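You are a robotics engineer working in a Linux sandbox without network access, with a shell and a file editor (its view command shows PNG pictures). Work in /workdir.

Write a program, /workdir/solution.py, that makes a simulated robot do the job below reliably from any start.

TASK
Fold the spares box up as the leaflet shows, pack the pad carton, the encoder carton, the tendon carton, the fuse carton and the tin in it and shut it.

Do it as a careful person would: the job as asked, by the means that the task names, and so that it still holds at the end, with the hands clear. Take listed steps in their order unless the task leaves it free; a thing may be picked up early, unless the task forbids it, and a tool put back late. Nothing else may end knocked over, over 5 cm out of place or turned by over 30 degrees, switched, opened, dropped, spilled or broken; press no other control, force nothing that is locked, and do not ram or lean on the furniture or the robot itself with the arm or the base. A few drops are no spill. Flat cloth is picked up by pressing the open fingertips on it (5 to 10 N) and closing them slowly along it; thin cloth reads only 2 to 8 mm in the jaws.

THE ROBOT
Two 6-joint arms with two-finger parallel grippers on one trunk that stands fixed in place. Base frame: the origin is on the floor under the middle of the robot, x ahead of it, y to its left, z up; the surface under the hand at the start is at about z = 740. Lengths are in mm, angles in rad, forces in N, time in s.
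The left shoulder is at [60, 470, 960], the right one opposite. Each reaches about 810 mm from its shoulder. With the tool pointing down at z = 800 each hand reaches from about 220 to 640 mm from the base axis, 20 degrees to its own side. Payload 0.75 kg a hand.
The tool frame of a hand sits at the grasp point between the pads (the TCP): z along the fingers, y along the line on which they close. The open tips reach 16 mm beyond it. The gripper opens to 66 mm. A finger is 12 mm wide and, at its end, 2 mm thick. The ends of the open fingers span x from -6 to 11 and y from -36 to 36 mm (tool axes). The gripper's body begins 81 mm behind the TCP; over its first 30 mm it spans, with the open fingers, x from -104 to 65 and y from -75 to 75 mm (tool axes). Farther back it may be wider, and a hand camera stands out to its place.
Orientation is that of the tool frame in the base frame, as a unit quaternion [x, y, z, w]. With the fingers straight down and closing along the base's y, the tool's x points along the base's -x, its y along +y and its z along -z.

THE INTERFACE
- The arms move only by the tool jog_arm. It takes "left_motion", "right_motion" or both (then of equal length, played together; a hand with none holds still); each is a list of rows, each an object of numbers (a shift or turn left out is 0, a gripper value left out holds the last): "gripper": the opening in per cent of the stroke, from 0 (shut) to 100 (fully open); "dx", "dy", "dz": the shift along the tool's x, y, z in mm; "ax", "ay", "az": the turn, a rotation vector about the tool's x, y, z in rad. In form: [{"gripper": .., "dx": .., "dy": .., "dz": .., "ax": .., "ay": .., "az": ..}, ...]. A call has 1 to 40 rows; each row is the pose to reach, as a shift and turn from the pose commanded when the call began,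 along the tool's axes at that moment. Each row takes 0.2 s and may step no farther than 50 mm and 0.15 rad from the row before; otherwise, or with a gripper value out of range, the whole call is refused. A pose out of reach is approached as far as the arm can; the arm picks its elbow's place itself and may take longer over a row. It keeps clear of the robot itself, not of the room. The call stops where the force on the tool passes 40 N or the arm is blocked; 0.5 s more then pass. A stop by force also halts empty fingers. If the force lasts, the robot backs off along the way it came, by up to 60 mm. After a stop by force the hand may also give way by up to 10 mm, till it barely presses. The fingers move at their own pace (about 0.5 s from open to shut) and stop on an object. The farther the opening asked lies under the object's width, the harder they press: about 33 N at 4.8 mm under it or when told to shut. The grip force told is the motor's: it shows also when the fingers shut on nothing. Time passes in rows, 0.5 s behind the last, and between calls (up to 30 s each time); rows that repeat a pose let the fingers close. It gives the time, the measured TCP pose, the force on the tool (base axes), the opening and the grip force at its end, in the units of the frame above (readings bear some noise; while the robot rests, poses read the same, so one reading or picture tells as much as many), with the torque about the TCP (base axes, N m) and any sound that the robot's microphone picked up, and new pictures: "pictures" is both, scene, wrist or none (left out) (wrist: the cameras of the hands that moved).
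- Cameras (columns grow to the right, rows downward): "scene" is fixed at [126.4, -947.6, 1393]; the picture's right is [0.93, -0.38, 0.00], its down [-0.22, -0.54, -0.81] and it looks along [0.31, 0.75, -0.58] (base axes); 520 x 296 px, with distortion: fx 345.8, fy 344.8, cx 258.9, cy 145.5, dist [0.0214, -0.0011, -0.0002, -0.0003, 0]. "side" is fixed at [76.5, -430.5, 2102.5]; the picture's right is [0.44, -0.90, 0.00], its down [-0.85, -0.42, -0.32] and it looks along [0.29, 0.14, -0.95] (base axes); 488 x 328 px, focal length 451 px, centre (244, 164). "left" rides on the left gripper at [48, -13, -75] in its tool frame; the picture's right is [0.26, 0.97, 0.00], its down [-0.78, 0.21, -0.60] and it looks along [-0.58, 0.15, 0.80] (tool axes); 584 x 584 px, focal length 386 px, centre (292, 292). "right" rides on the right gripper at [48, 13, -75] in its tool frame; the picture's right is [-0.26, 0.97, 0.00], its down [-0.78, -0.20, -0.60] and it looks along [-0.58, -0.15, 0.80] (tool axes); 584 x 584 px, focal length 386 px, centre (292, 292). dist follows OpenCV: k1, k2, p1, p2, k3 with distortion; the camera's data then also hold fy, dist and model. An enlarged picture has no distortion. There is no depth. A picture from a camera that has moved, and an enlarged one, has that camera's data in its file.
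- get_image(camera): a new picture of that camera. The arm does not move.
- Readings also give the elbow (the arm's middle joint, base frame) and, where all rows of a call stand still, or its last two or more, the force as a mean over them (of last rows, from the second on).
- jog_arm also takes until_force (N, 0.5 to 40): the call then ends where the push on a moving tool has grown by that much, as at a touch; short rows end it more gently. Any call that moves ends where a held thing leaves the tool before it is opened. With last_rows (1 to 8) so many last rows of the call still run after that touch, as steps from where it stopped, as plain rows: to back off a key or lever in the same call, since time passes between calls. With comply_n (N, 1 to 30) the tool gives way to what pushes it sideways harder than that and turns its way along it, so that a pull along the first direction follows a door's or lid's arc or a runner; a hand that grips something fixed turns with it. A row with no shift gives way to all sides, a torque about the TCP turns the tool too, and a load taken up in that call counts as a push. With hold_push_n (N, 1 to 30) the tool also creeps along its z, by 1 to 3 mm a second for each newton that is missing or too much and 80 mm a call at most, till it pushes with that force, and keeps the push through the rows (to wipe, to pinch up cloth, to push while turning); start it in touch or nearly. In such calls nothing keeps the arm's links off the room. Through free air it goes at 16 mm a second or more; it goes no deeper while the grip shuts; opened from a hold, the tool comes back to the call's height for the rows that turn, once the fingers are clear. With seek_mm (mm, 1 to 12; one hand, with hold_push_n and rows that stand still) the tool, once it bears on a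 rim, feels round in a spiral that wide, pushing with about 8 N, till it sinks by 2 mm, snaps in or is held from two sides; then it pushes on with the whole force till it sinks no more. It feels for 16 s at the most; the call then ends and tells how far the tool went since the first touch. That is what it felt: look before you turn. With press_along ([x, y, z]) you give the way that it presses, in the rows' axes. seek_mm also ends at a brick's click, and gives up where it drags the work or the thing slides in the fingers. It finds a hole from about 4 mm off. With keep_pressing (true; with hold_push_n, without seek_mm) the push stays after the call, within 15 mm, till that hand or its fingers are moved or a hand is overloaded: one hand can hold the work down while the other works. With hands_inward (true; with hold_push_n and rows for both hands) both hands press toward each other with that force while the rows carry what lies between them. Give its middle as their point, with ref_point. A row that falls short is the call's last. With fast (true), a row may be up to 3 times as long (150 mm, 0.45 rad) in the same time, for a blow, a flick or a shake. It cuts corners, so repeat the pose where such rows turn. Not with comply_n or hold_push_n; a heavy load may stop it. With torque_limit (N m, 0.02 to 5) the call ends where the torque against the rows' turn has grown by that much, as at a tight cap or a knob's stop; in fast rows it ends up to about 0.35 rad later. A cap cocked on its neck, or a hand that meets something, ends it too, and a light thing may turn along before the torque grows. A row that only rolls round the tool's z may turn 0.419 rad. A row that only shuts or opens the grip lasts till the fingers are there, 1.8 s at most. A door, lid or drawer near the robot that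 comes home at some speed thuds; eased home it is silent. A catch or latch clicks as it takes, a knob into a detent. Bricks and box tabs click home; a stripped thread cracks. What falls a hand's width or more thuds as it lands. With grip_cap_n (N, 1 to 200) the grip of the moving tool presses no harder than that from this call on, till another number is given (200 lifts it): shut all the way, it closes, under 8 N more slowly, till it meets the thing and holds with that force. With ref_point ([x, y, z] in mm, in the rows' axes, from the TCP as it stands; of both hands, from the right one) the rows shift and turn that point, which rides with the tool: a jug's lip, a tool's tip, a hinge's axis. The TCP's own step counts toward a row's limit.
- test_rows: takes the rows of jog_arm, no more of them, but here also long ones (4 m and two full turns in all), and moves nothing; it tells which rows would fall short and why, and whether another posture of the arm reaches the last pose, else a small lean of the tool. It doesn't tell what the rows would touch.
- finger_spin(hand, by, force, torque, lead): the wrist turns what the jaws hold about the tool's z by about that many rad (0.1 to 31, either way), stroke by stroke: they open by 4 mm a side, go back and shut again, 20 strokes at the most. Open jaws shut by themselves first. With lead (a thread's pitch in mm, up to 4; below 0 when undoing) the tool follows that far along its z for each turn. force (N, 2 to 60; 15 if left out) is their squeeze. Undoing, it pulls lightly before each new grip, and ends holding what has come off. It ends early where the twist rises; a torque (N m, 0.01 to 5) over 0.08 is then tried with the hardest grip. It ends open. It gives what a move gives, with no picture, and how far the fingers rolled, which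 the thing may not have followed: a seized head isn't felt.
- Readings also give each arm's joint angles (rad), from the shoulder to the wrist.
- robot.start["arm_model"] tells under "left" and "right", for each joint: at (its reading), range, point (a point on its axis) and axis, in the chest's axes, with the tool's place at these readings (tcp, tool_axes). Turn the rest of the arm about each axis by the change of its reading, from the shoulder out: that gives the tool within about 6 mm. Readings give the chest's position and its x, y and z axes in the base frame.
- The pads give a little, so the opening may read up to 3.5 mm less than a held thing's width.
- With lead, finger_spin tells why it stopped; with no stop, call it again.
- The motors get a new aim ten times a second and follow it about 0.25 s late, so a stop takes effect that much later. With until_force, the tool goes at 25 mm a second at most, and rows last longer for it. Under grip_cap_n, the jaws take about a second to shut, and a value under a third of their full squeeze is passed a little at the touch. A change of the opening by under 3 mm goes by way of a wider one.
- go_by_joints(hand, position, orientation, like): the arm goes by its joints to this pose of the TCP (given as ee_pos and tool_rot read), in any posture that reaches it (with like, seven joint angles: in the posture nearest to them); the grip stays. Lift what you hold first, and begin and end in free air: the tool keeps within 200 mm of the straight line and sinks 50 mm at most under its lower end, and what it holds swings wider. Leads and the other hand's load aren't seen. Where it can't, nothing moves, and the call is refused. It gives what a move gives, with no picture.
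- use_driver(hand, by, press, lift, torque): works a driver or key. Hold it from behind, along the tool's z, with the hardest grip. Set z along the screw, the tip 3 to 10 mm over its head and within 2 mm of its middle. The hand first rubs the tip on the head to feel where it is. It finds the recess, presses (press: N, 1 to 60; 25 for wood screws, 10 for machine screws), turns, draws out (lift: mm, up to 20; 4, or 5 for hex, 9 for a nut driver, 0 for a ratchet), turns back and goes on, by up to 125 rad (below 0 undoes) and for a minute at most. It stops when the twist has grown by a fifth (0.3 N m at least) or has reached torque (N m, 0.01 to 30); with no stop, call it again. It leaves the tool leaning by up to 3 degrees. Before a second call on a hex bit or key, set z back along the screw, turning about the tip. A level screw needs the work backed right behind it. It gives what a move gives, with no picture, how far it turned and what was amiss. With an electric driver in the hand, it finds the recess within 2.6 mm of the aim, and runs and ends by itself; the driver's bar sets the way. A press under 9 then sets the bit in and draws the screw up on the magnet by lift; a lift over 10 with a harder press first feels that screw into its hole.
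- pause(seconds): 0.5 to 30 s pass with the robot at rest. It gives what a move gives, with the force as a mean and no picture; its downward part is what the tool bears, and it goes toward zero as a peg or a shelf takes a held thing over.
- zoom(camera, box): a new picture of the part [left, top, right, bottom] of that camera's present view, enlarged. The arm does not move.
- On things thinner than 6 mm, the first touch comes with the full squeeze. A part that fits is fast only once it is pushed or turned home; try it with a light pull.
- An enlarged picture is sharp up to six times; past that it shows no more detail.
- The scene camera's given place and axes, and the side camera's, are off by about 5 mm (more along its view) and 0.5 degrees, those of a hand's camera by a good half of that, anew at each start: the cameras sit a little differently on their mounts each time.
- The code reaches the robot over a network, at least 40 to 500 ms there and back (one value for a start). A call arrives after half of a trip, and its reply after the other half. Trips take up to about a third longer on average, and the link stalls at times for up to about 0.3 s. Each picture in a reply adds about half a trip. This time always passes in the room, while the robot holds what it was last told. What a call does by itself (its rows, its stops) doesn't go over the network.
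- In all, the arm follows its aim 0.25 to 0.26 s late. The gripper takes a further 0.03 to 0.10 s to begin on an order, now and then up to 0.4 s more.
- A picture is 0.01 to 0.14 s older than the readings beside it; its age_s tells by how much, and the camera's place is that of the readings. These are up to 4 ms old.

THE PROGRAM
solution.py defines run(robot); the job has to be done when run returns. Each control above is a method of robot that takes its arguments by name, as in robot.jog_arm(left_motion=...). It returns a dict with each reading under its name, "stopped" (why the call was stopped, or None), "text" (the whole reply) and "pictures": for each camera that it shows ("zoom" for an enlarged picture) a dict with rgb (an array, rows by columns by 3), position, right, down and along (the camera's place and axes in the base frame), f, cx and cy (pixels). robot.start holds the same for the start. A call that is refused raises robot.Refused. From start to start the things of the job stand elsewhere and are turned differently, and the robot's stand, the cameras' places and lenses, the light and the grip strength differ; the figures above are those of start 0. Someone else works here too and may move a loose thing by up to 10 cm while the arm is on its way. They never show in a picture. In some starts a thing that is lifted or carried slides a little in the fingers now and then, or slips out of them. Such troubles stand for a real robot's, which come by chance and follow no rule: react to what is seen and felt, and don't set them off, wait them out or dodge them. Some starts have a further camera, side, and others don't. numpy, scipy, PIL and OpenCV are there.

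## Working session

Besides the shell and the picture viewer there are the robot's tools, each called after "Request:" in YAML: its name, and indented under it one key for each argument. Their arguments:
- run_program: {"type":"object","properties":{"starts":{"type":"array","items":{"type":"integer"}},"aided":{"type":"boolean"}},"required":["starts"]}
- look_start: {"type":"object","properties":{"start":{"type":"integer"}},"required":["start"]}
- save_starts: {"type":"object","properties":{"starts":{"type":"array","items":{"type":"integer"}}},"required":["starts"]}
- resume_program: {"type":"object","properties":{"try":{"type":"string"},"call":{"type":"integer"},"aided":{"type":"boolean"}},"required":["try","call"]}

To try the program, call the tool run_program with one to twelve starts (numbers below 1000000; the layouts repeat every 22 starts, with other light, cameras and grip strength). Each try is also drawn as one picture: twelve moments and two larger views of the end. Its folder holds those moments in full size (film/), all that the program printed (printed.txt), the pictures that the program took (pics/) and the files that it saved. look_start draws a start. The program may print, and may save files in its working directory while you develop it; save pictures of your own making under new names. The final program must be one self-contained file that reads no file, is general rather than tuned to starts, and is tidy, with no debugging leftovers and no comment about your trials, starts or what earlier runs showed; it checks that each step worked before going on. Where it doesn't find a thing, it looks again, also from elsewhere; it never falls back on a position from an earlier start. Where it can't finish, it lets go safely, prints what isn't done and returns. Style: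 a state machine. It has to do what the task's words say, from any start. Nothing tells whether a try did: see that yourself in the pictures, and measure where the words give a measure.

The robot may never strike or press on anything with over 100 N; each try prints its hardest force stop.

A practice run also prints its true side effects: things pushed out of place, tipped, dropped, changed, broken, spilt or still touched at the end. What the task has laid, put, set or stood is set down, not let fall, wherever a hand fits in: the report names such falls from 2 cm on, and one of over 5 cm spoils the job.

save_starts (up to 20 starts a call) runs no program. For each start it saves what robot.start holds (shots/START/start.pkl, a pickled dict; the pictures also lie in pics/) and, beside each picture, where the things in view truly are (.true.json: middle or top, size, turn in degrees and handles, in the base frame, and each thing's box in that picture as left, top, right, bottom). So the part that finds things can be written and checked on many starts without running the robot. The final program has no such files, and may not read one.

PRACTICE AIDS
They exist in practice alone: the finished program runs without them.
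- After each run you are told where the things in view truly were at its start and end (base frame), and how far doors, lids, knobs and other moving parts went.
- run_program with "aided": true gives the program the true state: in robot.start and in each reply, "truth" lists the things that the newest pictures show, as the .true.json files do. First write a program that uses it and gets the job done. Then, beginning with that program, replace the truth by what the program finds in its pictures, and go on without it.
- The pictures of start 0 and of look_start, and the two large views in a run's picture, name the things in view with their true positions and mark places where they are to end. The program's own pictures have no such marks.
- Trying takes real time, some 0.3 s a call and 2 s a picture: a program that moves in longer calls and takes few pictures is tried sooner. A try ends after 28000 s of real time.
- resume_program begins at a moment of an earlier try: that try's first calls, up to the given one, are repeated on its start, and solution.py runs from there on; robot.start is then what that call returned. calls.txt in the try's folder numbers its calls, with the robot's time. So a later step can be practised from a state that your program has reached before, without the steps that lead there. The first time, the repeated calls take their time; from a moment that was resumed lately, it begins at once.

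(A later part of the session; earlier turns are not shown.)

```bash
cd /workdir && cat src/c_box.py src/d_vision.py
```

```text
# ---------------------------------------------------------------- the box's shape

CARD = 2.5                      # thickness


def both_halves(half):
    return half + [(-x, y) for x, y in half[::-1]]


def make_panels():
    """name: (parent, a point of the crease, the way out from it, outline), as the blank lies flat."""
    panels = {
        "floor": (None, (0, 0), Y, both_halves([(81.4, 86.6), (81.4, -86.7)])),
        "front": ("floor", (0, 86.6), Y, both_halves([(83, 137.6), (83, 86.6)])),
        "rim": ("front", (0, 137.6), Y, both_halves([(78.8, 144.4), (78.8, 137.6)])),
        "inner": ("rim", (0, 144.4), Y, both_halves([(27, 193.5), (28.5, 196.6), (61.5, 196.6), (63, 193.5),
                                                     (76, 193.5), (78.8, 144.4)])),
        "back": ("floor", (0, -86.7), -Y, both_halves([(81.5, -86.7), (81.5, -137.5)])),
        "lid": ("back", (0, -137.5), -Y, both_halves([(77.5, -137.5), (77.5, -301.3)])),
        "flap": ("lid", (0, -301.3), -Y, both_halves([(72.3, -301.3), (60.5, -344.3)])),
    }
    side = [(81.4, 84.1), (132.5, 84.1), (132.5, -84.1), (81.4, -84.1)]
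    ear = [(84.8, 142.4), (120.8, 142.4), (130.8, 122.7), (130.8, 83.2), (84.8, 83.2)]
    wing = [(77.5, -144.3), (86, -146.3), (94, -151.5), (103, -161), (111.5, -174.5), (120.2, -191.7),
            (120.2, -278), (77.5, -294.3)]
    for s in (1, -1):
        panels["side", s] = ("floor", (81.4 * s, 0), X * s, [(x * s, y) for x, y in side])
        for e in (1, -1):
            panels["ear", s, e] = (("side", s), (0, 83.2 * e), Y * e, [(x * s, y * e) for x, y in ear])
        panels["wing", s] = ("lid", (76.4 * s, 0), X * s, [(x * s, y) for x, y in wing])
    return {name: (parent, vec(*point, CARD / 2), way, np.array([(x, y, CARD / 2) for x, y in outline]))
            for name, (parent, point, way, outline) in panels.items()}


PANELS = make_panels()
CREASES = list(PANELS)[1:]


def edge_samples(outline, step=4.0):
    """Points along a panel's outline, and the outward direction at each."""
    points, outward = [], []
    for a, b in zip(outline, np.roll(outline, -1, axis=0)):
        length = np.linalg.norm(b - a)
        if length >= 8:
            normal = np.cross(b - a, Z) / length
            normal *= np.sign(normal @ (a - outline.mean(axis=0)))
            for s in np.linspace(2.5, length - 2.5, max(2, int(length / step))):
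                points.append(a + (b - a) * s / length)
                outward.append(normal)
    return np.array(points), np.array(outward)


SAMPLES = {name: edge_samples(panel[3]) for name, panel in PANELS.items()}


def folded(angles, floor=np.eye(4)):
    """Where each panel is carried when the creases are at these angles (degrees; flat if left out)."""
    frames = {"floor": floor}
    for name in CREASES:
        parent, point, way, _ = PANELS[name]
        frames[name] = frames[parent] @ turn(np.cross(way, Z), np.radians(angles.get(name, 0.0)), point)
    return frames


def lineage(name):
    """The creases between a panel and the floor."""
    return [] if name == "floor" else [name] + lineage(PANELS[name][0])


# ---------------------------------------------------------------- seeing

class View:
    """A picture with its camera. Card is told from the table by its redness, log(red / green)."""

    def __init__(self, picture, arm=None):
        self.picture, self.arm = picture, arm
        self.rgb = picture["rgb"]
        self.log = np.log(cv2.GaussianBlur(self.rgb.astype(np.float32), (0, 0), 0.8) + 4)
        self.red = self.log[..., 0] - self.log[..., 1]
        self.light = self.log.max(axis=2)
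        axes = Rotation.from_matrix(np.column_stack([picture[k] for k in ("right", "down", "along")]))
        self.given = self.frame = pose(picture["position"], axes.as_matrix())
        if arm:
            self.motors = arm.motors.copy()
            self.mount = np.linalg.inv(arm.fk(arm.motors)) @ self.given

    @property
    def eye(self):
        return self.frame[:3, 3]

    def project(self, points):
        p = self.picture
        local = (points - self.eye) @ self.frame[:3, :3]
        xy = local[..., :2] / np.maximum(local[..., 2:], 1.0)
        if "dist" in p:
            square = np.minimum((xy ** 2).sum(axis=-1, keepdims=True), 2.0)
            xy = xy * (1 + p["dist"][0] * square + p["dist"][1] * square ** 2)
        return xy * (p["f"], p.get("fy", p["f"])) + (p["cx"], p["cy"])

    def gradient(self, points, normals):
        """How far each point's image moves along its normal as the point moves in space."""
        at = self.project(points)
        return np.column_stack([((self.project(points + 0.1 * axis) - at) * normals).sum(axis=1) / 0.1
                                for axis in np.eye(3)])

    @staticmethod
    def sample(image, pixels, outside=np.nan):
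        return map_coordinates(image, [pixels[..., 1] - 0.5, pixels[..., 0] - 0.5], order=1, cval=outside)

    def paint(self, polygons):
        """A mask of what the polygons cover."""
        mask = np.zeros(self.red.shape, np.uint8)
        for polygon in polygons:
            depth = (polygon - self.eye) @ self.frame[:3, 2] - 15
            kept = []
            for a, b, da, db in zip(polygon, np.roll(polygon, -1, axis=0), depth, np.roll(depth, -1)):
                kept += [a] * int(da > 0) + [a + (b - a) * da / (da - db + 1e-9)] * int(da * db < 0)
            if len(kept) > 2:
                cv2.fillPoly(mask, [np.rint((self.project(np.array(kept)) - 0.5) * 8).astype(np.int32)], 1, shift=3)
        return mask

    def steps(self, pixels, normals, reach, card):
        """Along each normal, the offset (px) at which card gives way to what lies behind; nan if none."""
        offsets = np.arange(-reach - 4, reach + 4.01, 0.5)
        beside = normals[:, None, None, ::-1] * (-1, 1) * vec(-2, 0, 2)[:, None]
        grid = pixels[:, None, None] + normals[:, None, None] * offsets[:, None, None] + beside
        red = self.sample(self.red, grid).mean(axis=2)
        light = self.sample(self.light, grid, 0.0).min(axis=2)
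        inner, outer = red[:, :-16], red[:, 16:]
        drop = red[:, 5:-11] - red[:, 11:-5]
        offsets = offsets[8:-8]
        fits = ((inner - outer > 0.04) & (inner - outer < 0.3) & (np.abs(inner - card) < 0.06)
                & (np.minimum(light[:, :-16], light[:, 16:]) > np.log(45)))
        score = np.where(fits, np.minimum(drop, 0.1 + 0.1 * drop), 0) * np.exp(-0.25 * (offsets / reach) ** 2)
        rows, best = np.arange(len(pixels)), np.clip(np.nan_to_num(score).argmax(axis=1), 1, len(offsets) - 2)
        before, peak, after = (drop[rows, best + k] for k in (-1, 0, 1))
        fine = np.clip(0.25 * (before - after) / np.minimum(before - 2 * peak + after, -1e-6), -0.5, 0.5)
        return np.where(score[rows, best] > 0.022, offsets[best] + fine, np.nan)


def plan_view(view, image, step, height=TABLE):
    """The image as seen from above on a level plane, and the base-frame point of each cell."""
    x, y = np.meshgrid(np.arange(100, 800, step), np.arange(-750, 500, step), indexing="ij")
    points = np.dstack([x, y, np.full(x.shape, height)])
    ahead = (points - view.eye) @ view.frame[:3, 2] > 20
    return np.where(ahead, view.sample(image, view.project(points)), np.nan), points


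def table_redness(view):
    """The table's redness: the lower one of the two common values on the table's plane."""
    red, points = plan_view(view, view.red, 8.0)
    light, _ = plan_view(view, view.light, 8.0)
    blue, _ = plan_view(view, view.log[..., 1] - view.log[..., 2], 8.0)
    usable = (points[..., 0] > 250) & (points[..., 0] < 620) & (points[..., 1] < 200) & (light > np.log(70))
    if usable.sum() < 50:
        return np.nan
    usable &= blue > np.percentile(blue[usable], 70) - 0.15
    return np.percentile(red[usable], 20)


def find_blank(views):
    """Searches the whole table for the flat blank: (x, y, yaw) and how well it matches, up to 1."""
    step, evidence = 4.0, 0
    for view in views:
        red, points = plan_view(view, view.red - table_redness(view), step)
        lit = plan_view(view, view.light, step)[0] > np.log(60)
        evidence = evidence + lit * (1.0 * ((red > 0.055) & (red < 0.16)) - 1.0 * (red < 0.04))
    half = 95
    padded = cv2.copyMakeBorder(np.clip(evidence, -1, 1).astype(np.float32), *[half] * 4, cv2.BORDER_CONSTANT)
    best = (-1, None)
    for yaw in np.radians(np.arange(-180, 180, 3)):
        shape = np.zeros((2 * half + 1,) * 2, np.uint8)
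        for panel in PANELS.values():
            cv2.fillPoly(shape, [np.rint(carry(turn(Z, yaw), panel[3])[:, 1::-1] / step + half).astype(np.int32)], 1)
        template = 2.0 * shape - cv2.dilate(shape, np.ones((15, 15), np.uint8))
        _, score, _, (j, i) = cv2.minMaxLoc(cv2.matchTemplate(padded, template.astype(np.float32), cv2.TM_CCORR))
        best = max(best, (score / np.abs(template).sum(), (*points[i, j, :2], yaw)), key=lambda b: b[0])
    return vec(*best[1]), best[0]


SHAKE = vec(0.25, 0.25, 0.25, 0.001, 0.001, 0.001)        # by how much a single picture's camera may be off


class World:
    """A Kalman filter on the box's place and creases, the joints' zeros and the cameras' mounts."""

    PLACE = slice(0, 3)
    ANGLES = slice(3, 17)
    ZERO = {"left": slice(17, 23), "right": slice(23, 29)}
    MOUNT = {"left": slice(29, 35), "right": slice(35, 41), "scene": slice(41, 47)}
    SHAKE = slice(47, 53)       # the error of a camera's place in one single picture

    def __init__(self):
        self.x = np.zeros(53)
        self.cov = np.diag(np.r_[[20, 20, 0.1], [1e-4] * 14, [0.015, 0.005, 0.008, 0.05, 0.05, 0.07] * 2,
                                 [4, 4, 4, 0.005, 0.005, 0.005] * 2, [6, 6, 6, 0.008, 0.008, 0.008], [1] * 6] ** 2)

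    @property
    def box(self):
        return pose((self.x[0], self.x[1], TABLE), rot(Z * self.x[2]))

    @property
    def angles(self):
        return dict(zip(CREASES, np.degrees(self.x[self.ANGLES])))

    def reset(self, index, values, spread):
        """Forgets what is known of some entries, and puts a guess in its place."""
        self.x[index] = values
        self.cov[index, :] = self.cov[:, index] = 0
        index = np.atleast_1d(np.arange(len(self.x))[index])
        self.cov[index, index] = np.square(spread)

    def expect(self, crease, degrees, spread):
        self.reset(3 + CREASES.index(crease), np.radians(degrees), np.radians(spread))

    def loosen(self, distance):
        """Allows for the box having slid about that far."""
        self.reset(self.PLACE, self.x[self.PLACE], (distance, distance, distance / 150))

    def aim(self, view):
        """Sets the view's camera where the filter has it."""
        mount = self.x[self.MOUNT[view.arm.name if view.arm else "scene"]] + self.x[self.SHAKE]
        nominal = view.arm.fk(view.motors + self.x[self.ZERO[view.arm.name]]) @ view.mount if view.arm else view.given
        view.frame = nominal @ pose(mount[:3], rot(mount[3:]))

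    def jacobian(self, view, points, normals, panels):
        """How each point's image moves along its normal with each entry of the filter."""
        grad = view.gradient(points, normals)
        out = np.zeros((len(points), len(self.x)))

        def about(axis, point):
            return np.cross(points - point, grad) @ axis

        out[:, :2], out[:, 2] = grad[:, :2], about(Z, self.box[:3, 3])
        frames = folded(self.angles, self.box)
        for i, crease in enumerate(CREASES):
            carried = np.isin(panels, [k for k, name in enumerate(PANELS) if crease in lineage(name)])
            _, point, way, _ = PANELS[crease]
            out[:, 3 + i] = carried * about(frames[crease][:3, :3] @ np.cross(way, Z), carry(frames[crease], point))
        axes = view.frame[:3, :3]
        camera = -np.hstack([grad @ axes, np.cross(points - view.eye, grad) @ axes])
        out[:, self.MOUNT[view.arm.name if view.arm else "scene"]] = out[:, self.SHAKE] = camera
        if view.arm:
            _, axes, pivots = view.arm.chain(view.motors + self.x[self.ZERO[view.arm.name]])
            out[:, self.ZERO[view.arm.name]] = -np.column_stack([about(a, p) for a, p in zip(axes, pivots)])
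        return out

    def outline(self, view):
        """Points of the box's silhouette: on the flat blank, their panels, their pixels and normals."""
        frames = folded(self.angles, self.box)
        mask = view.paint([carry(frames[name], panel[3] + Z * face * CARD / 2)
                           for name, panel in PANELS.items() for face in (-1, 1)])
        found = []
        for k, name in enumerate(PANELS):
            flat, outward = SAMPLES[name]
            axes, points = frames[name][:3, :3], carry(frames[name], flat)
            pixels = view.project(points)
            along = view.project(points + np.cross(outward, Z) @ axes.T) - pixels
            normals = unit(along[:, ::-1] * (-1, 1) + 1e-9)
            normals *= np.sign(((view.project(points + outward @ axes.T) - pixels) * normals).sum(axis=1))[:, None]
            face = np.sign(((view.project(points + axes[:, 2]) - pixels) * normals).sum(axis=1))
            flat = flat + np.outer(face, Z) * CARD / 2
            pixels = view.project(carry(frames[name], flat))
            free = np.all([view.sample(mask, pixels + normals * gap, 1) == 0 for gap in (2.5, 4, 6)], axis=0)
            free &= (points - view.eye) @ view.frame[:3, 2] > 25
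            found.append((flat[free], np.full(free.sum(), k), pixels[free], normals[free]))
        return *(np.concatenate(part) for part in zip(*found)), mask

    def placed(self, flat, panels):
        frames = np.array(list(folded(self.angles, self.box).values()))[panels]
        return np.einsum("nij,nj->ni", frames[:, :3, :3], flat) + frames[:, :3, 3]

    def observe(self, views):
        """Fits the filter to the silhouettes in the views; gives the share of lit edge points that match."""
        self.reset(self.SHAKE, 0, SHAKE)
        prior, information = self.x.copy(), np.linalg.inv(self.cov)
        reaches = []
        for view in views:
            self.aim(view)
            flat, panels, _, normals, _ = self.outline(view)
            jacobian = self.jacobian(view, self.placed(flat, panels), normals, panels)
            spread = np.sqrt(((jacobian @ self.cov) * jacobian).sum(axis=1))
            reaches.append(min(2.5 * np.percentile(np.r_[spread, 1], 80), 50))
        for shrink in (1, 1, 0.7, 0.5, 0.35, 0.2, 0.1, 0.05, 0):
            matches, lit = [], 0
            for view, reach in zip(views, reaches):
                self.aim(view)
                reach = np.ceil(max(reach * shrink, 3))
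                flat, panels, pixels, normals, mask = self.outline(view)
                card = view.red[(mask > 0) & (view.light > np.log(60))]
                if len(flat) and len(card):
                    offsets = view.steps(pixels, normals, reach, np.percentile(card, 60))
                    good = np.isfinite(offsets)
                    lit += np.all([view.sample(view.light, pixels + normals * k, 0.0) > np.log(60)
                                   for k in (-5, 5)], axis=0).sum()
                    matches.append((view, reach, flat[good], panels[good], normals[good],
                                    (pixels + normals * offsets[:, None])[good]))
            for narrowing in (3, 5, 8):
                total, pull, matched = information.copy(), information @ (self.x - prior), 0
                for view, reach, flat, panels, normals, seen in matches:
                    self.aim(view)
                    points = self.placed(flat, panels)
                    miss = ((view.project(points) - seen) * normals).sum(axis=1)
                    jacobian = self.jacobian(view, points, normals, panels)
                    scale = max(0.6, reach / narrowing)
                    weight = 0.4 / (scale ** 2 + miss ** 2)
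                    total += jacobian.T @ (jacobian * weight[:, None])
                    pull += jacobian.T @ (weight * miss)
                    matched += (np.abs(miss) < 1.5).sum()
                self.x -= np.linalg.solve(total, pull)
        self.cov = np.linalg.inv(total)
        for view in views:
            self.aim(view)
        return matched, lit
```

```bash
cd /workdir && cat src/e_rig.py src/z_dev.py; cat b build.py; cat tools/ov.py tools/mos.py tools/lib.py tools/rl.py; cat runs/036_start14/say.txt
```

```text
# ---------------------------------------------------------------- hands and eyes together

HULL = np.array([(0, 35, 0), (0, -35, 0), (0, 75, -97), (0, -75, -97), (-108, 25, -97), (-108, -25, -97),
                 (65, 35, -80), (65, -35, -80), (65, 0, -130), (-108, 0, -140)], float)   # the hand's corners


class Rig(Hands):
    """The hands, with their cameras and what these have told of the box."""

    def __init__(self, robot):
        super().__init__(robot)
        self.world = World()

    def other(self, arm):
        return self.left if arm is self.right else self.right

    def view(self, arm=None):
        """A new picture from a hand's camera, or from the scene's."""
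        camera = arm.name if arm else "scene"
        view = View(self.call("get_image", camera=camera)["pictures"][camera], arm)
        self.world.aim(view)
        return view

    def observe(self, views):
        result = self.world.observe(views)
        for arm in (self.left, self.right):
            zero = self.world.x[World.ZERO[arm.name]].copy()
            arm.goal, arm.zero = arm.goal + zero - arm.zero, zero
        return result

    def travel(self, goals, opening=None, **options):
        """Sweeps arms by their joints to {arm: joints}."""
        self.play({arm: [(step, arm.opening if opening is None else opening, np.zeros(6)) for step in arm.sweep(arm.goal, q)]
                   for arm, q in goals.items()}, **options)

    def rest(self, arm):
        """The joints at which an arm waits, high up on its own side."""
        side = np.sign(arm.shoulder[1])
        return arm.ik(hand_pose((330, 400 * side, 960), -Z, Y))

    def aloft(self, arm, q):
        """Whether the hand is well clear of the table's things, the leaflet and the other arm there."""
        x, y, z = (carry(arm.fk(q), HULL) - Z * TABLE).T
        return bool(np.all((z > 60) & (z > -y - 380) & (x < 560 + z / 4) & (x > 170) & (x + z > 340)
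                           & (y * np.sign(arm.shoulder[1]) > -230)))

    def calibrate(self, arm, count):
        """Looks at the flat blank from those places that tell most about the arm's zeros."""
        world, rng, choices = self.world, np.random.default_rng(0), []
        model = View(self.robot.start["pictures"][arm.name], Arm(self.robot.start, arm.name))
        model.arm = arm
        edges = carry(world.box, np.concatenate([samples[0] for samples in SAMPLES.values()]))
        for _ in range(4000):
            along = unit(vec(*rng.uniform(-1, 1, 2), -1))
            axes = hand_pose((0, 0, 0), along, rot(Z * rng.uniform(-np.pi, np.pi)) @ Y)
            camera = axes @ model.mount
            sight = camera[:3, :3] @ unit(vec(0, -0.25, 1))
            q = arm.ik(shifted(axes, rng.choice(edges) - sight * rng.uniform(170, 300) - camera[:3, 3]), 0.2)
            if q is None or sight[2] > -0.55 or abs(q[3]) > 1.2 or abs(q[5]) > 2.3 or not self.aloft(arm, q):
                continue
            model.motors = q - arm.zero
            world.aim(model)
            flat, panels, pixels, normals, _ = world.outline(model)
            seen = pixels[:, 1] < model.picture["cy"]
            jacobian = world.jacobian(model, world.placed(flat, panels), normals, panels)[seen]
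            choices.append((q, jacobian.T @ np.linalg.solve(
                4 * np.eye(seen.sum()) + (jacobian[:, World.SHAKE] * SHAKE ** 2) @ jacobian[:, World.SHAKE].T,
                jacobian)))
            if len(choices) == 70:
                break
        kept = slice(0, World.SHAKE.start)
        known, chosen = np.linalg.inv(world.cov[kept, kept]), []
        while choices and len(chosen) < count:
            q, gain = choices.pop(np.argmax([np.linalg.slogdet(known + gain[kept, kept])[1] for _, gain in choices]))
            known += gain[kept, kept]
            chosen.append(q)
        while chosen:
            q = chosen.pop(np.argmin([np.abs((q - arm.goal) / JOINT_STEP).max() for q in chosen]))
            self.fly(arm, q)
            self.observe([self.view(arm)])

    def fly(self, arm, q, opening=None):
        """Sweeps to the joints q, lifting the hand on the way where it would come too low."""
        for lift in (0, 40, 80, 120):
            path = arm.sweep(arm.goal, q)
            path = [step - np.sin(np.pi * (i + 1) / len(path)) * vec(0, lift / 400, 0, 0, 0, 0)
                    for i, step in enumerate(path)]
            if all(self.aloft(arm, step) for step in path[1:-1]):
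                break
        self.play({arm: [(step, arm.opening if opening is None else opening, np.zeros(6)) for step in path]})


# ---------------------------------------------------------------- DEV ONLY
import pickle, base64, zlib, traceback, time as _time
np.set_printoptions(suppress=True, linewidth=200, precision=1)

def say(*a):
    with open('say.txt', 'a') as f: print(*a, file=f)

class Spy:
    def __init__(s, robot, n0=0):
        s._r = robot; s.start = robot.start; s.Refused = robot.Refused; s.n = n0; s.log = []; s.truth = {}; s.rig = None
        s.note(robot.start)
    def note(s, r):
        s.fresh = {t['name'].replace('spares box ', ''): t for t in r.get('truth') or []}
        s.truth.update(s.fresh)
    def __getattr__(s, name):
        f = getattr(s._r, name)
        def g(**kw):
            r = f(**kw); s.n += 1; s.note(r)
            st = {a.name: dict(goal=a.goal.copy(), zero=a.zero.copy(), told=a.told, drive=a.drive.copy(), bias=a.bias.copy()) for a in (s.rig.left, s.rig.right)} if s.rig else None
            s.log.append((s.n, name, {k: (len(v) if k.endswith('motion') else v) for k, v in kw.items()}, r, st, s.rig.world.x.copy() if s.rig else None))
            if r.get('stopped'): say('  STOP', s.n, r['stopped'])
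            return r
        return g

def freeze(rig):
    import copy
    d = {k: v for k, v in rig.__dict__.items() if k not in ('robot', 'reply', 'left', 'right', 'world')}
    return copy.deepcopy(dict(n=rig.robot.n, own=d, left=rig.left.__dict__, right=rig.right.__dict__, world=rig.world.__dict__, start=rig.robot.start0))

def snap(rig, label):
    pickle.dump(freeze(rig), open(f'snap_{rig.robot.n:03d}_{label}.pkl', 'wb')); say(f'== snap {rig.robot.n} {label} t={rig.reply.get("time_s")}')

def make(robot, cls):
    st = pickle.loads(zlib.decompress(base64.b64decode(SNAP))) if SNAP else None
    spy = Spy(robot, st['n'] if st else 0)
    if st:
        now = spy.start; spy.start = st['start']
    spy.start0 = {k: v for k, v in spy.start.items() if k not in ('truth', 'text')}
    spy.start0['pictures'] = {k: dict(p, rgb=np.zeros_like(p['rgb'])) for k, p in spy.start['pictures'].items()}
    rig = cls(spy); spy.rig = rig
    if st:
        rig.__dict__.update(st['own']); rig.left.__dict__.update(st['left']); rig.right.__dict__.update(st['right']); rig.world.__dict__.update(st['world'])
        rig.reply = now; w = rig.world
        if len(w.x) == 52:
            w.x = np.insert(w.x, 16, 0); w.cov = np.insert(np.insert(w.cov, 16, 0, 0), 16, 0, 1); w.cov[16, 16] = 1e-6
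            w.reset(17, np.radians(-1.7), np.radians(0.08)); z = w.x[17:23].copy(); rig.left.goal = rig.left.goal + z - rig.left.zero; rig.left.zero = z
        for a in (rig.left, rig.right): a.read(now)
    return rig

def truebox(rig):
    b = rig.robot.truth['spares box']; return vec(b['centre'][0], b['centre'][1], wrap(np.radians(b['yaw'] + 180)))

def angles(rig, look=True):
    if look: rig.call('get_image', camera='scene')
    f = rig.robot.fresh; b = f.get('spares box', {})
    return ' '.join(f"{k}={t['now']}" for k, t in f.items() if 'now' in t and abs(t['now']) > 0.5) + f" | box {b.get('centre')} {b.get('yaw')} tilt {b.get('tilt')}"

def where(rig, arm):
    B = np.linalg.inv(rig.world.box); p = B @ arm.pose; a = B @ arm.aimed
    return f"{rig.robot.n} {arm.name[0]} at {p[:3, 3]} aim {a[:3, 3]} rot {np.degrees(rotvec(p[:3, :3] @ a[:3, :3].T))} w={arm.width} F={rig.reply.get(arm.name + '_contact_force')}"

def run(robot):
    rig = make(robot, globals().get('Job', Rig))
    try: experiment(rig)
    except Exception: say('\n'.join(l for l in traceback.format_exc().split('\n') if '~~' not in l and '^^' not in l)[-700:])
    finally:
        snap(rig, 'end')
        pickle.dump(rig.robot.log, open('log.pkl', 'wb'))

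def finger(B, point, along, across, opening, side=1):
    """hand pose such that the finger on the `side` of `across` has its tip (inner edge) at point; box frame"""
    h = hand_pose(vec(*point), along, across)
    return B @ shifted(h, -h[:3, 1] * side * opening / 2)

def pick(arm, T, near=None):
    """T or T rolled by 180"""
    c = [(t, arm.ik(t)) for t in (T, T @ turn(Z, np.pi))]
    c = [(t, q) for t, q in c if q is not None]
    return min(c, key=lambda c: abs(c[1][5]))[0]

def zoom(g, arm, point, k=4):
    """zoom of the hand camera about a base-frame point"""
    v = View(g.robot.start['pictures'][arm.name], None); a0 = Arm(g.robot.start, arm.name)
    m = g.world.x[World.MOUNT[arm.name]]
    v.frame = arm.pose @ np.linalg.inv(a0.pose) @ v.given @ pose(m[:3], rot(m[3:]))
    h = 292 / k; x, y = np.clip(v.project(point), h, 584 - h)
    g.call('zoom', camera=arm.name, box=[float(x - h), float(y - h), float(x + h), float(y + h)])


def tell(g, arm, tag=''):
    B = np.linalg.inv(g.world.box); p = B @ arm.pose; a = B @ arm.aimed; r = g.reply
    say(f"{g.robot.n} {tag} at {p[:3, 3]} d {(p - a)[:3, 3]} r {np.degrees(rotvec(p[:3, :3] @ a[:3, :3].T))} w={arm.width} g={r.get(arm.name + '_grasp_force')} F={np.linalg.norm(r.get(arm.name + '_contact_force', 0)):.0f} |", angles(g, False))
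#!/bin/bash
# ./b ex/p.py [run call]
cd /workdir; cat ex/lib1.py $1 > /tmp/ex.py
if [ -n "$2" ]; then ./build.py /tmp/ex.py $(ls runs/$2*/snap_$(printf %03d $3)_*.pkl | head -1); else ./build.py /tmp/ex.py; fi
#!/usr/bin/env python3
"""build.py [experiment.py [snapshot.pkl]] -> solution.py"""
import sys,glob,base64,zlib
s=''.join(open(f).read().rstrip('\n')+'\n\n\n' for f in sorted(glob.glob('/workdir/src/[a-y]_*.py')))
if len(sys.argv)>1:
    s+=open('/workdir/src/z_dev.py').read()+open(sys.argv[1]).read()
    s+='\nSNAP = '+(repr(base64.b64encode(zlib.compress(open(sys.argv[2],'rb').read()))) if len(sys.argv)>2 else 'None')+'\n'
open('/workdir/solution.py','w').write(s.rstrip('\n')+'\n'); compile(s,'s','exec'); print(len(s.splitlines()),'lines')
# ov.py RUN call [call...] : overlay of the model (state after the look) on pictures
import sys,pickle,glob
src=''.join(open(f).read()+'\n' for f in sorted(glob.glob('/workdir/src/[a-e]_*.py'))); exec(src)
run=glob.glob(f'/workdir/runs/{sys.argv[1]}*')[0]; log=pickle.load(open(run+'/log.pkl','rb')); st=pickle.load(open(sorted(glob.glob(run+'/snap_*'))[-1],'rb'))
arms={k:Arm(st['start'],k) for k in ('left','right')}; want=[int(a) for a in sys.argv[2:]]; ims=[]
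for i,(n,name,kw,r,S,x) in enumerate(log):
    for k,a in arms.items():
        if k+'_ee_pos' in r: a.read(r)
    if name=='get_image' and not want: print(n,kw['camera'],end='; ')
    if n in want:
        c=kw['camera']; v=View(r['pictures'][c],arms.get(c)); w=World(); w.x=log[min(i+1,len(log)-1)][5].copy(); w.x[47:]=0; w.aim(v)
        im=np.ascontiguousarray(v.rgb[...,::-1]); flat,panels,px,nr,mask=w.outline(v)
        for p in px: cv2.circle(im,tuple(np.clip(p,-9,999).astype(int)),1,(0,255,0),-1)
        cv2.putText(im,f'{n} {c}',(3,14),0,0.5,(0,255,255),1); ims.append(cv2.resize(im,(500,500*im.shape[0]//im.shape[1]),interpolation=cv2.INTER_AREA))
if ims:
    H=max(i.shape[0] for i in ims); ims=[np.pad(i,((0,H-i.shape[0]),(0,0),(0,0))) for i in ims]; c=min(3,len(ims))
    while len(ims)%c: ims.append(ims[0]*0)
    cv2.imwrite('/workdir/out/a.png',np.vstack([np.hstack(ims[i:i+c]) for i in range(0,len(ims),c)]))
import sys,glob,cv2,numpy as np
# mos.py run pattern [cols] [width] [first] [last] [crop x0 y0 x1 y1]
run=glob.glob(f'/workdir/runs/{sys.argv[1]}*')[0]; fs=sorted(glob.glob(f'{run}/{sys.argv[2]}'))
a=[int(x) for x in sys.argv[3:]]+[None]*9; cols=a[0] or 3; W=a[1] or 450; fs=fs[a[2]:a[3]]
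ims=[]
for f in fs:
    im=cv2.imread(f)
    if a[4] is not None: im=im[a[5]:a[7],a[4]:a[6]]
    im=cv2.resize(im,(W,int(W*im.shape[0]/im.shape[1])),interpolation=cv2.INTER_AREA if im.shape[1]>W else cv2.INTER_CUBIC); cv2.putText(im,f.split('/')[-1][:-4],(3,14),0,0.45,(0,255,255),1); ims.append(im)
H=max(i.shape[0] for i in ims); ims=[np.pad(i,((0,H-i.shape[0]),(0,0),(0,0))) for i in ims]
while len(ims)%cols: ims.append(ims[0]*0)
cv2.imwrite('/workdir/out/a.png',np.vstack([np.hstack(ims[i:i+cols]) for i in range(0,len(ims),cols)]))
import sys,time,pickle,glob,os; sys.path.insert(0,'/workdir/tools')
for _f in sorted(glob.glob('/workdir/src/[a-y]_*.py')): exec(compile(open(_f).read(),_f,'exec'))
import vis0
np.set_printoptions(suppress=True,linewidth=220,precision=2)
import pickle,sys,glob,numpy as np
from scipy.spatial.transform import Rotation as R
run=glob.glob(f'/workdir/runs/{sys.argv[1]}*')[0]; h=sys.argv[2]; lo=int(sys.argv[3]) if len(sys.argv)>3 else 0; hi=int(sys.argv[4]) if len(sys.argv)>4 else 999
for n,name,kw,r,S,x in pickle.load(open(run+'/log.pkl','rb')):
    if not lo<=n<=hi or h+'_ee_pos' not in r: continue
    m=R.from_quat(r[h+'_tool_rot']).as_matrix(); t=r.get('truth') or []
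    print(n,r['time_s'],{k[:8]:v for k,v in kw.items()},(np.array(r[h+'_ee_pos'])+16*m[:,2]).round(1),'tilt %.1f'%np.degrees(np.arcsin(m[2,1])),'w',r[h+'_grip_width'],'g',r[h+'_grasp_force'],r[h+'_contact_force'],[(a['name'][11:],a['now']) for a in t if 'now' in a and abs(a['now'])>.45],[a['centre'] for a in t if a['name']=='spares box'])
242 item at [-17.3 231.1   0.2] d [-3.6  0.8 -4.8] r [ 0.5  0.4 -0. ] w=38.8 g=31.0 F=8 | inner wall=24.9 wall top=1.2 right back ear=83.8 left back ear=84.3 front wall=0.7 right front ear=83.4 left front ear=82.6 | box [377.0, -119.0, 742.0] -176.0 tilt 0
== snap 246 cleared t=None
249 hold at [ -1.9 -40.    5.2] d [-1.9 -2.   1.3] r [ 0.1  0.1 -0.2] w=0.0 g=24.2 F=21 | left back ear=84.3 right back ear=83.7 left side=83.5 right side=73.6 left front ear=82.6 right front ear=83.3 front wall=0.6 | box [378.0, -118.0, 741.0] -176.0 tilt 0
   look 47 53 [ 4.3  1.6 -0.2]
255 raised at [  0.1 143.4  36.7] d [ 0.1 -1.   3.8] r [-0.1 -0.3 -0.4] w=2.3 g=11.8 F=20 | inner wall=79.5 wall top=9.8 left back ear=84.3 right back ear=83.7 left front ear=82.6 right front ear=83.3 left side=83.5 | box [379.0, -118.0, 741.0] -176.0 tilt 0
[  0.  175.7   1.2]
256 lift at [  0.5 142.4  51.8] d [ 0.5  2.7 -5.4] r [0.5 0.2 0. ] w=2.3 g=11.5 F=13 | inner wall=63.8 wall top=8.5 left back ear=84.3 front wall=15.4 right back ear=83.7 left front ear=82.6 right front ear=83.3 left side=83.5 | box [379.0, -118.0, 741.0] -176.0 tilt 0
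257 lift at [ 1.2 98.4 92.3] d [1.2 3.  2.3] r [0.4 0.  0. ] w=2.4 g=31.2 F=23 | inner wall=13.1 wall top=-2.4 left back ear=84.3 right back ear=83.7 front wall=77.9 left front ear=87.2 right front ear=85.4 left side=81.9 | box [379.0, -118.0, 741.0] -176.0 tilt 0
262 released at [ -0.1 132.7 120.6] d [-0.1  2.3 -4.4] r [0.4 0.3 0.4] w=39.9 g=None F=0 | left back ear=84.3 right back ear=83.7 inner wall=35.7 left side=81.9 wall top=1.4 right side=73.1 front wall=41.0 left front ear=82.7 | box [379.0, -118.0, 741.0] -176.0 tilt 0
== snap 262 lifted t=None
264 outside at [ -0.3 177.1  34.3] d [-0.3 -0.8 -1.3] r [ 0.4  0.2 -0. ] w=65.9 g=0.1 F=9 | inner wall=35.7 wall top=1.4 left back ear=84.3 right back ear=83.7 front wall=41.0 left side=81.9 right side=73.1 left front ear=82.7 | box [379.0, -118.0, 741.0] -176.0 tilt 0
265 f1=90 at [ 2.5 90.  63.5] d [ 2.5  1.2 -1.3] r [0.2 0.1 0.3] w=65.8 g=0.1 F=14 | wall top=4.0 inner wall=45.8 front wall=82.8 left back ear=84.2 left front ear=88.0 right back ear=83.7 right front ear=87.0 left side=80.8 | box [379.0, -118.0, 741.0] -176.0 tilt 0
266 psi=70 at [ 2.7 69.2 55.8] d [ 2.7 -0.8  1.8] r [-0.2 -0.2  0.4] w=54.5 g=1.2 F=8 | wall top=7.3 inner wall=60.9 front wall=87.9 left front ear=89.2 left back ear=84.2 right back ear=83.7 right front ear=93.1 left side=80.8 | box [379.0, -118.0, 741.0] -176.0 tilt 0
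267 psi=110 at [ 3.9 63.1 52.4] d [ 3.9 -5.5 16. ] r [-1.2 -0.5  0.1] w=46.7 g=3.4 F=25 | wall top=10.6 inner wall=68.0 front wall=93.8 left front ear=117.4 left back ear=84.2 right back ear=83.7 right front ear=104.7 left side=79.9 | box [379.0, -118.0, 741.0] -176.0 tilt 0
269 psi=140 at [ 4.1 62.9 53.2] d [ 4.1 -9.6 28.7] r [-2.6 -1.2 -0. ] w=41.6 g=20.0 F=31 | inner wall=79.7 wall top=6.2 front wall=93.5 left front ear=113.5 left back ear=84.2 right back ear=83.7 right front ear=104.8 left side=79.8 | box [379.0, -118.0, 741.0] -176.0 tilt 0
== snap 270 psi140 t=None
274 dragged at [ 5.5 61.2 51.9] d [  5.5 -11.3  26. ] r [-3.  -1.4  0.6] w=36.0 g=7.1 F=15 | wall top=5.7 inner wall=87.8 front wall=92.3 left front ear=102.4 right front ear=104.2 left side=79.7 right side=79.5 left back ear=84.2 right back ear=83.6 | box [366.0, -99.0, 741.0] -176.0 tilt 0
275 psi=170 at [ 5.5 63.3 53. ] d [  5.5 -17.1  36.2] r [-4.4 -1.8  0.5] w=30.0 g=30.4 F=19 | wall top=1.7 inner wall=96.9 front wall=91.8 left front ear=99.6 right front ear=102.7 left side=80.7 right side=81.3 left back ear=84.2 right back ear=83.6 | box [366.0, -99.0, 741.0] -176.0 tilt 0
276 shut at [ 5.4 72.  52.4] d [  5.4 -11.2  34.4] r [-3.3 -1.5  0.4] w=15.4 g=30.8 F=20 | inner wall=113.5 front wall=90.9 left front ear=94.7 right front ear=97.7 left side=83.8 right side=85.2 left back ear=84.2 right back ear=83.6 | box [366.0, -98.0, 741.0] -176.0 tilt 0
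[]
== snap 277 squeezed t=None
279 free at [ 1.8 84.3 88.6] d [1.8 1.1 0.6] r [-0.1 -0.2  0. ] w=40.1 g=0.0 F=6 | inner wall=67.8 wall top=1.5 front wall=54.2 left front ear=83.5 right front ear=83.4 left side=83.7 right side=73.7 left back ear=84.1 right back ear=83.5 | box [363.0, -102.0, 741.0] -175.0 tilt 0
== snap 280 end t=None
```

```bash
cd /workdir && python3 tools/ov.py 036 268 270 277 280; ls runs/036_start14/pics | tail -20
```

```text
301_scene.json
301_scene.png
306_left.json
306_left.png
315_left.json
315_left.png
318_left.json
318_left.png
324_left.json
324_left.png
326_left.json
326_left.png
334_left.json
334_left.png
337_left.json
337_left.png
```

View /workdir/out/a.png

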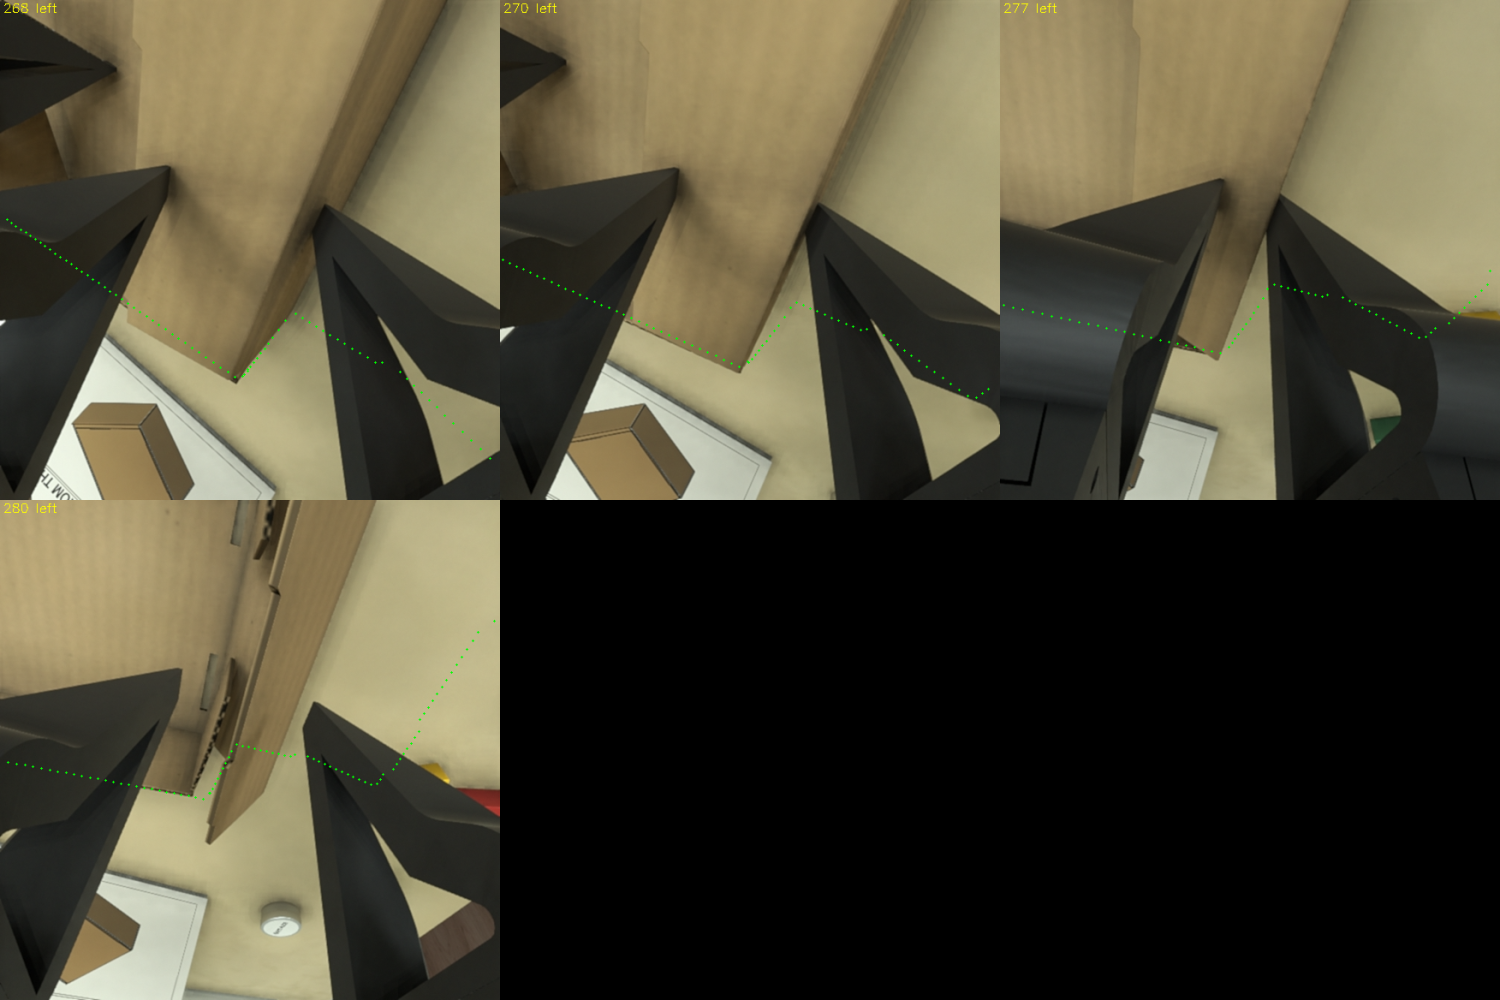

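```bash
cd /workdir && ls runs; cut -c1-260 runs/030*/say.txt; cut -c1-260 runs/031*/say.txt
```

```text
003_start0
004_start1
005_start1
006_start11
006_start4
007_start4
008_start19
008_start4
009_start4
010_start4
011_start4
012_start4
013_start4
014_start19
015_start19
016_start19
017_start19
018_start14
019_start14
020_start1
020_start14
020_start19
021_start14
022_start14
023_start14
024_start14
025_start14
026_start14
027_start14
028_start14
029_start14
030_start14
031_start14
032_start14
033_start14
034_start14
035_start14
036_start14
   look (np.int64(92), np.int64(95)) [ 4.1  2.1 -0.2]
146 down t0=5 need 59 at [67.5 -1.6  6.5] d [-0.6 -1.6  0.9] r [ 0.  -0.2  0.4] w=65.9 g=0.0 F=29 | left side=76.6 left back ear=-0.6 right side=72.5 | box [380.0, -151.0, 741.0] -179.0 tilt 0
  STOP 147 stopped in row 2 (right hand): the force on the tool passed its limit at 40 N (the readings are from after the stop); the commanded pose is now the measured one
.pi,76.7,148); over(g,R,('side',-1),51.1,0,0,72.5,148); snap(g,'over')
  File "solution.py", line 953, in over
    g.follow(arm,steps[:10]); tell(g,arm,'%.0f'%fs[9]); g.follow(arm,steps[10:]+steps[-1:]*int(hold*5)); tell(g,arm,'%.0f t=%.0f o=%.0f'%(top,ts[-1],steps[-1][1]))
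  File "solution.py", line 311, in follow
    self.play({arm: arm.track(steps)}, False, **options)
  File "solution.py", line 297, in play
    raise Trouble(reply["stopped"] or next(l for l in reply["text"].split("\n") if "out of reach" in l))
<run_path>.Trouble: stopped in row 2 (right hand): the force on the tool passed its limit at 40 N (the readings are from after the stop); the commanded pose is now the measured one

== snap 147 end t=258.9
   look (np.int64(95), np.int64(95)) [ 4.1  2.2 -0.2]
146 down t0=5 need 59 at [67.3 -1.1  6.5] d [-0.9 -1.1  0.9] r [-0.1 -0.   0.3] w=66.0 g=0.0 F=21 | left side=76.6 left back ear=-0.6 right side=72.5 | box [380.0, -151.0, 741.0] -179.0 tilt 0
147 110 at [56.7 -0.9 11.5] d [ 0.8 -0.9  0.6] r [-0.1  0.2 -0.3] w=44.1 g=0.7 F=18 | left side=112.9 left back ear=-0.6 right side=72.5 | box [382.0, -151.0, 741.0] -179.0 tilt 0
148 148 t=24 o=29 at [50.1 -1.7 11.1] d [ 1.7 -1.7  1.9] r [ 0.  -0.1  0.3] w=30.4 g=4.4 F=22 | left side=143.4 left front ear=-14.6 left back ear=-14.8 right side=72.5 | box [382.0, -151.0, 741.0] -179.0 tilt 0
150 up at [70.5 -0.9 85.9] d [ 2.3 -0.9  0.4] r [ 0.2 -0.1 -0. ] w=65.6 g=0.0 F=7 | left side=83.3 left front ear=-0.9 left back ear=-1.1 right side=72.4 | box [360.0, -152.0, 741.0] -177.0 tilt 0
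   look (np.int64(25), np.int64(93)) [24.1  0.9 -2.8]
154 down t0=1 need 59 at [-67.5  -2.3   3.6] d [ 0.8 -2.3  0.5] r [ 0.1 -0.1 -0.4] w=65.5 g=0.0 F=18 | right side=67.2 left side=83.2 left front ear=-0.9 left back ear=-1.1 | box [359.0, -152.0, 741.0] -177.0 tilt 0
155 107 at [-58.6  -3.   10.4] d [-2.2 -3.  -0.1] r [ 0.1 -0.4  0.3] w=43.6 g=0.2 F=21 | right side=67.2 left side=83.1 left front ear=-0.9 left back ear=-1.1 | box [355.0, -153.0, 741.0] -177.0 tilt 0
156 148 t=24 o=29 at [-52.4  -3.2   9.4] d [-4.  -3.2  0.2] r [-0.4  0.5  0.1] w=26.6 g=0.0 F=24 | right side=67.2 left side=83.0 left front ear=-0.9 left back ear=-1.1 | box [353.0, -153.0, 741.0] -177.0 tilt 0
158 up at [-67.2   2.3  84.3] d [1.1 2.3 1.2] r [ 0.4 -0.2  0.3] w=66.0 g=0.1 F=7 | right side=67.2 left side=83.0 left front ear=-0.9 left back ear=-1.1 | box [355.0, -152.0, 741.0] -177.0 tilt 0
== snap 158 over t=285.3
   look (np.int64(92), np.int64(98)) [ 4.2 -0.4  0.1]
162 got at [-82.5   3.1  13.1] d [-1.1  3.1 -0.9] r [-0.1 -0.1  0.3] w=2.0 g=30.5 F=10 | right side=90.1 left side=82.8 left front ear=-0.9 | box [354.0, -148.0, 742.0] -176.0 tilt 0
163 moved at [-80.6   0.1  14.6] d [ 0.8  0.1 -0.4] r [ 0.1 -0.  -0.4] w=2.0 g=31.6 F=6 | right side=89.6 left side=82.8 left front ear=-0.9 | box [357.0, -135.0, 743.0] -165.0 tilt 1
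   look (np.int64(64), np.int64(97)) [6.5 1.2 0.4]
== snap 166 shifted t=None
173 shut at [  1.  165.4   0.9] d [1.  1.4 0.1] r [ 0.6 -0.4 -0. ] w=56.8 g=8.2 F=20 | wall top=1.0 left front ear=-0.9 left side=82.8 right side=73.2 left back ear=-1.1 | box [357.0, -134.0, 742.0] -165.0 tilt 0
174 15 at [ -0.4 161.9   9.5] d [-0.4 -2.4 -0.7] r [-0.6 -0.3  0.4] w=55.9 g=9.5 F=28 | inner wall=9.9 wall top=9.9 left front ear=-0.9 left side=82.8 right side=73.2 left back ear=-1.1 | box [358.0, -136.0, 741.0] -165.0 tilt 0
175 44 at [ -0.7 154.2  21. ] d [-0.7 -2.3 -1.8] r [-0.7 -0.5  0. ] w=49.5 g=3.6 F=24 | inner wall=39.5 wall top=10.1 left front ear=-0.9 left side=82.8 right side=73.2 left back ear=-1.1 | box [358.0, -139.0, 742.0] -165.0 tilt 0
176 held at [ -0.7 153.9  20.9] d [-0.7 -2.6 -1.9] r [-0.6 -0.5 -0.1] w=49.5 g=3.7 F=23 | inner wall=42.1 wall top=7.8 left front ear=-0.9 left side=82.8 right side=73.2 left back ear=-1.1 | box [358.0, -139.0, 742.0] -165.0 tilt 0
178 up at [  0.4 170.2  79.3] d [0.4 0.2 1.8] r [ 0.3 -0.3 -0. ] w=65.8 g=0.1 F=18 | inner wall=18.5 left front ear=-0.9 left side=82.7 right side=73.2 left back ear=-1.1 | box [357.0, -141.0, 742.0] -165.0 tilt 0
== snap 178 lip t=318.1
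182 hold at [-1.  55.2  3.8] d [-1.   0.2 -0.4] r [ 0.1 -0.2 -0. ] w=0.0 g=24.2 F=19 | left front ear=-0.9 left side=82.7 inner wall=18.5 right side=73.2 left back ear=-1.1 | box [357.0, -141.0, 741.0] -165.0 tilt 0
   look (np.int64(97), np.int64(87)) [4.1 4.3 0.6]
186 90 at [  85.7 -124.5   32. ] d [ 13.3 -35.3   5. ] r [-0.9 -1.9 -2. ] w=65.3 g=0.1 F=14 | left back ear=24.1 front wall=1.9 left front ear=-1.1 left side=110.2 inner wall=18.5 back wall=-7.9 left lid wing=0.7 | box [354.0, -140.0, 744.0] -167.0 tilt 2
187 top at [ 86.5 -90.5  34.3] d [ 16.8 -35.7   7.3] r [-0.8 -1.5 -2.2] w=26.7 g=0.0 F=18 | left back ear=18.6 front wall=1.5 left front ear=-1.5 left side=103.4 inner wall=18.5 back wall=-3.0 right side=73.1 | box [353.0, -139.0, 742.0] -167.0 tilt 1
189 up at [  77.4 -107.7   92.1] d [ 1.  -0.7  2.1] r [ 0.  -0.3 -0.5] w=65.7 g=0.0 F=7 | front wall=0.8 left front ear=-1.5 left back ear=6.7 left side=83.4 inner wall=18.5 right side=73.0 | box [344.0, -140.0, 741.0] -171.0 tilt 0
   look (np.int64(33), np.int64(194)) [12.5  2.1  5.7]
193 90 at [-73.5 -91.5  26. ] d [-1.1 -2.3 -1. ] r [-0.1  0.   0.2] w=65.7 g=0.2 F=9 | right back ear=4.2 front wall=0.8 left front ear=-1.5 left side=83.2 inner wall=18.5 right side=79.3 | box [344.0, -140.0, 741.0] -171.0 tilt 0
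194 top at [-74.7 -57.6  24.9] d [-5.1 -2.8 -2.1] r [-0.4  0.6 -0.2] w=26.6 g=1.0 F=5 | front wall=1.0 right side=106.9 left front ear=-1.5 left side=83.2 inner wall=18.5 | box [347.0, -139.0, 741.0] -171.0 tilt 0
196 up at [ -76.  -108.2   91.4] d [ 0.3 -1.2  1.4] r [ 0.1 -0.9 -0.2] w=65.6 g=0.0 F=8 | front wall=0.9 left front ear=-1.5 right back ear=1.3 left side=83.2 inner wall=18.5 right side=73.3 | box [347.0, -139.0, 741.0] -170.0 tilt 0
== snap 196 back t=364.3
== snap 196 end t=364.3
```

```bash
cd /workdir && python3 - <<'E'
import pickle
log=pickle.load(open('runs/036_start14/log.pkl','rb'))
for n,name,kw,r,S,x in log:
    if n in (267,276): print(r['text'][:3000]); print()
E
```

```text
time_s: 508.7
left_ee_pos: [375.0, -50.3, 806.4]
left_tool_rot: [-0.01, 0.971, -0.237, 0.023]
left_contact_force: [-10.5, 16.0, 16.6]
left_ft_torque: [-0.33, 0.08, 0.02]
left_grip_width: 46.7
left_grasp_force: 3.4
left_joint angles: [0.951, 0.819, 0.0, 1.23, 0.363, 0.698, 0.737]
left_elbow: [212.2, 259.2, 1118.6]
right_ee_pos: [380.7, -171.6, 755.1]
right_tool_rot: [0.661, 0.74, 0.083, -0.092]
right_contact_force: [-1.1, -0.6, 22.1]
right_ft_torque: [0.01, 0.18, 0.0]
right_grip_width: 0.0
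right_grasp_force: 24.4
right_joint angles: [0.654, 0.586, 0.0, 1.848, 0.375, 0.609, 1.812]
right_elbow: [229.2, -339.1, 1178.1]
left joints allow a turn about the tool's z of: [3.665, -2.269]
chest position: [-0.6, 0.4, 960.1]
chest axes: [[1.0, 0.0, 0.0006], [0.0, 1.0, -0.0003], [-0.0006, 0.0003, 1.0]]

time_s: 527.4
left_ee_pos: [367.1, -21.4, 811.6]
left_tool_rot: [-0.027, 0.999, -0.014, 0.039]
left_contact_force: [0.0, -3.3, 19.7]
left_mean force: [0.75, -2.76, 19.78]
left_ft_torque: [-0.43, 0.15, 0.17]
left_grip_width: 15.4
left_grasp_force: 30.8
left_joint angles: [1.031, 0.941, 0.0, 0.895, -0.056, 1.244, 1.1]
left_elbow: [203.4, 232.0, 1086.3]
right_ee_pos: [329.5, -408.0, 974.2]
right_tool_rot: [-0.01, 1.0, -0.023, -0.001]
right_contact_force: [6.4, 1.6, -1.6]
right_mean force: [6.15, 1.82, -1.4]
right_ft_torque: [0.11, -0.14, -0.03]
right_grip_width: 0.0
right_grasp_force: 24.2
right_joint angles: [0.26, -0.216, 0.0, 2.1, -0.047, 1.276, 0.253]
right_elbow: [54.4, -469.7, 1266.7]
left joints allow a turn about the tool's z of: [4.014, -1.92]
chest position: [-0.5, 0.2, 960.1]
chest axes: [[1.0, 0.0, 0.0004], [0.0, 1.0, -0.0002], [-0.0004, 0.0002, 1.0]]
```

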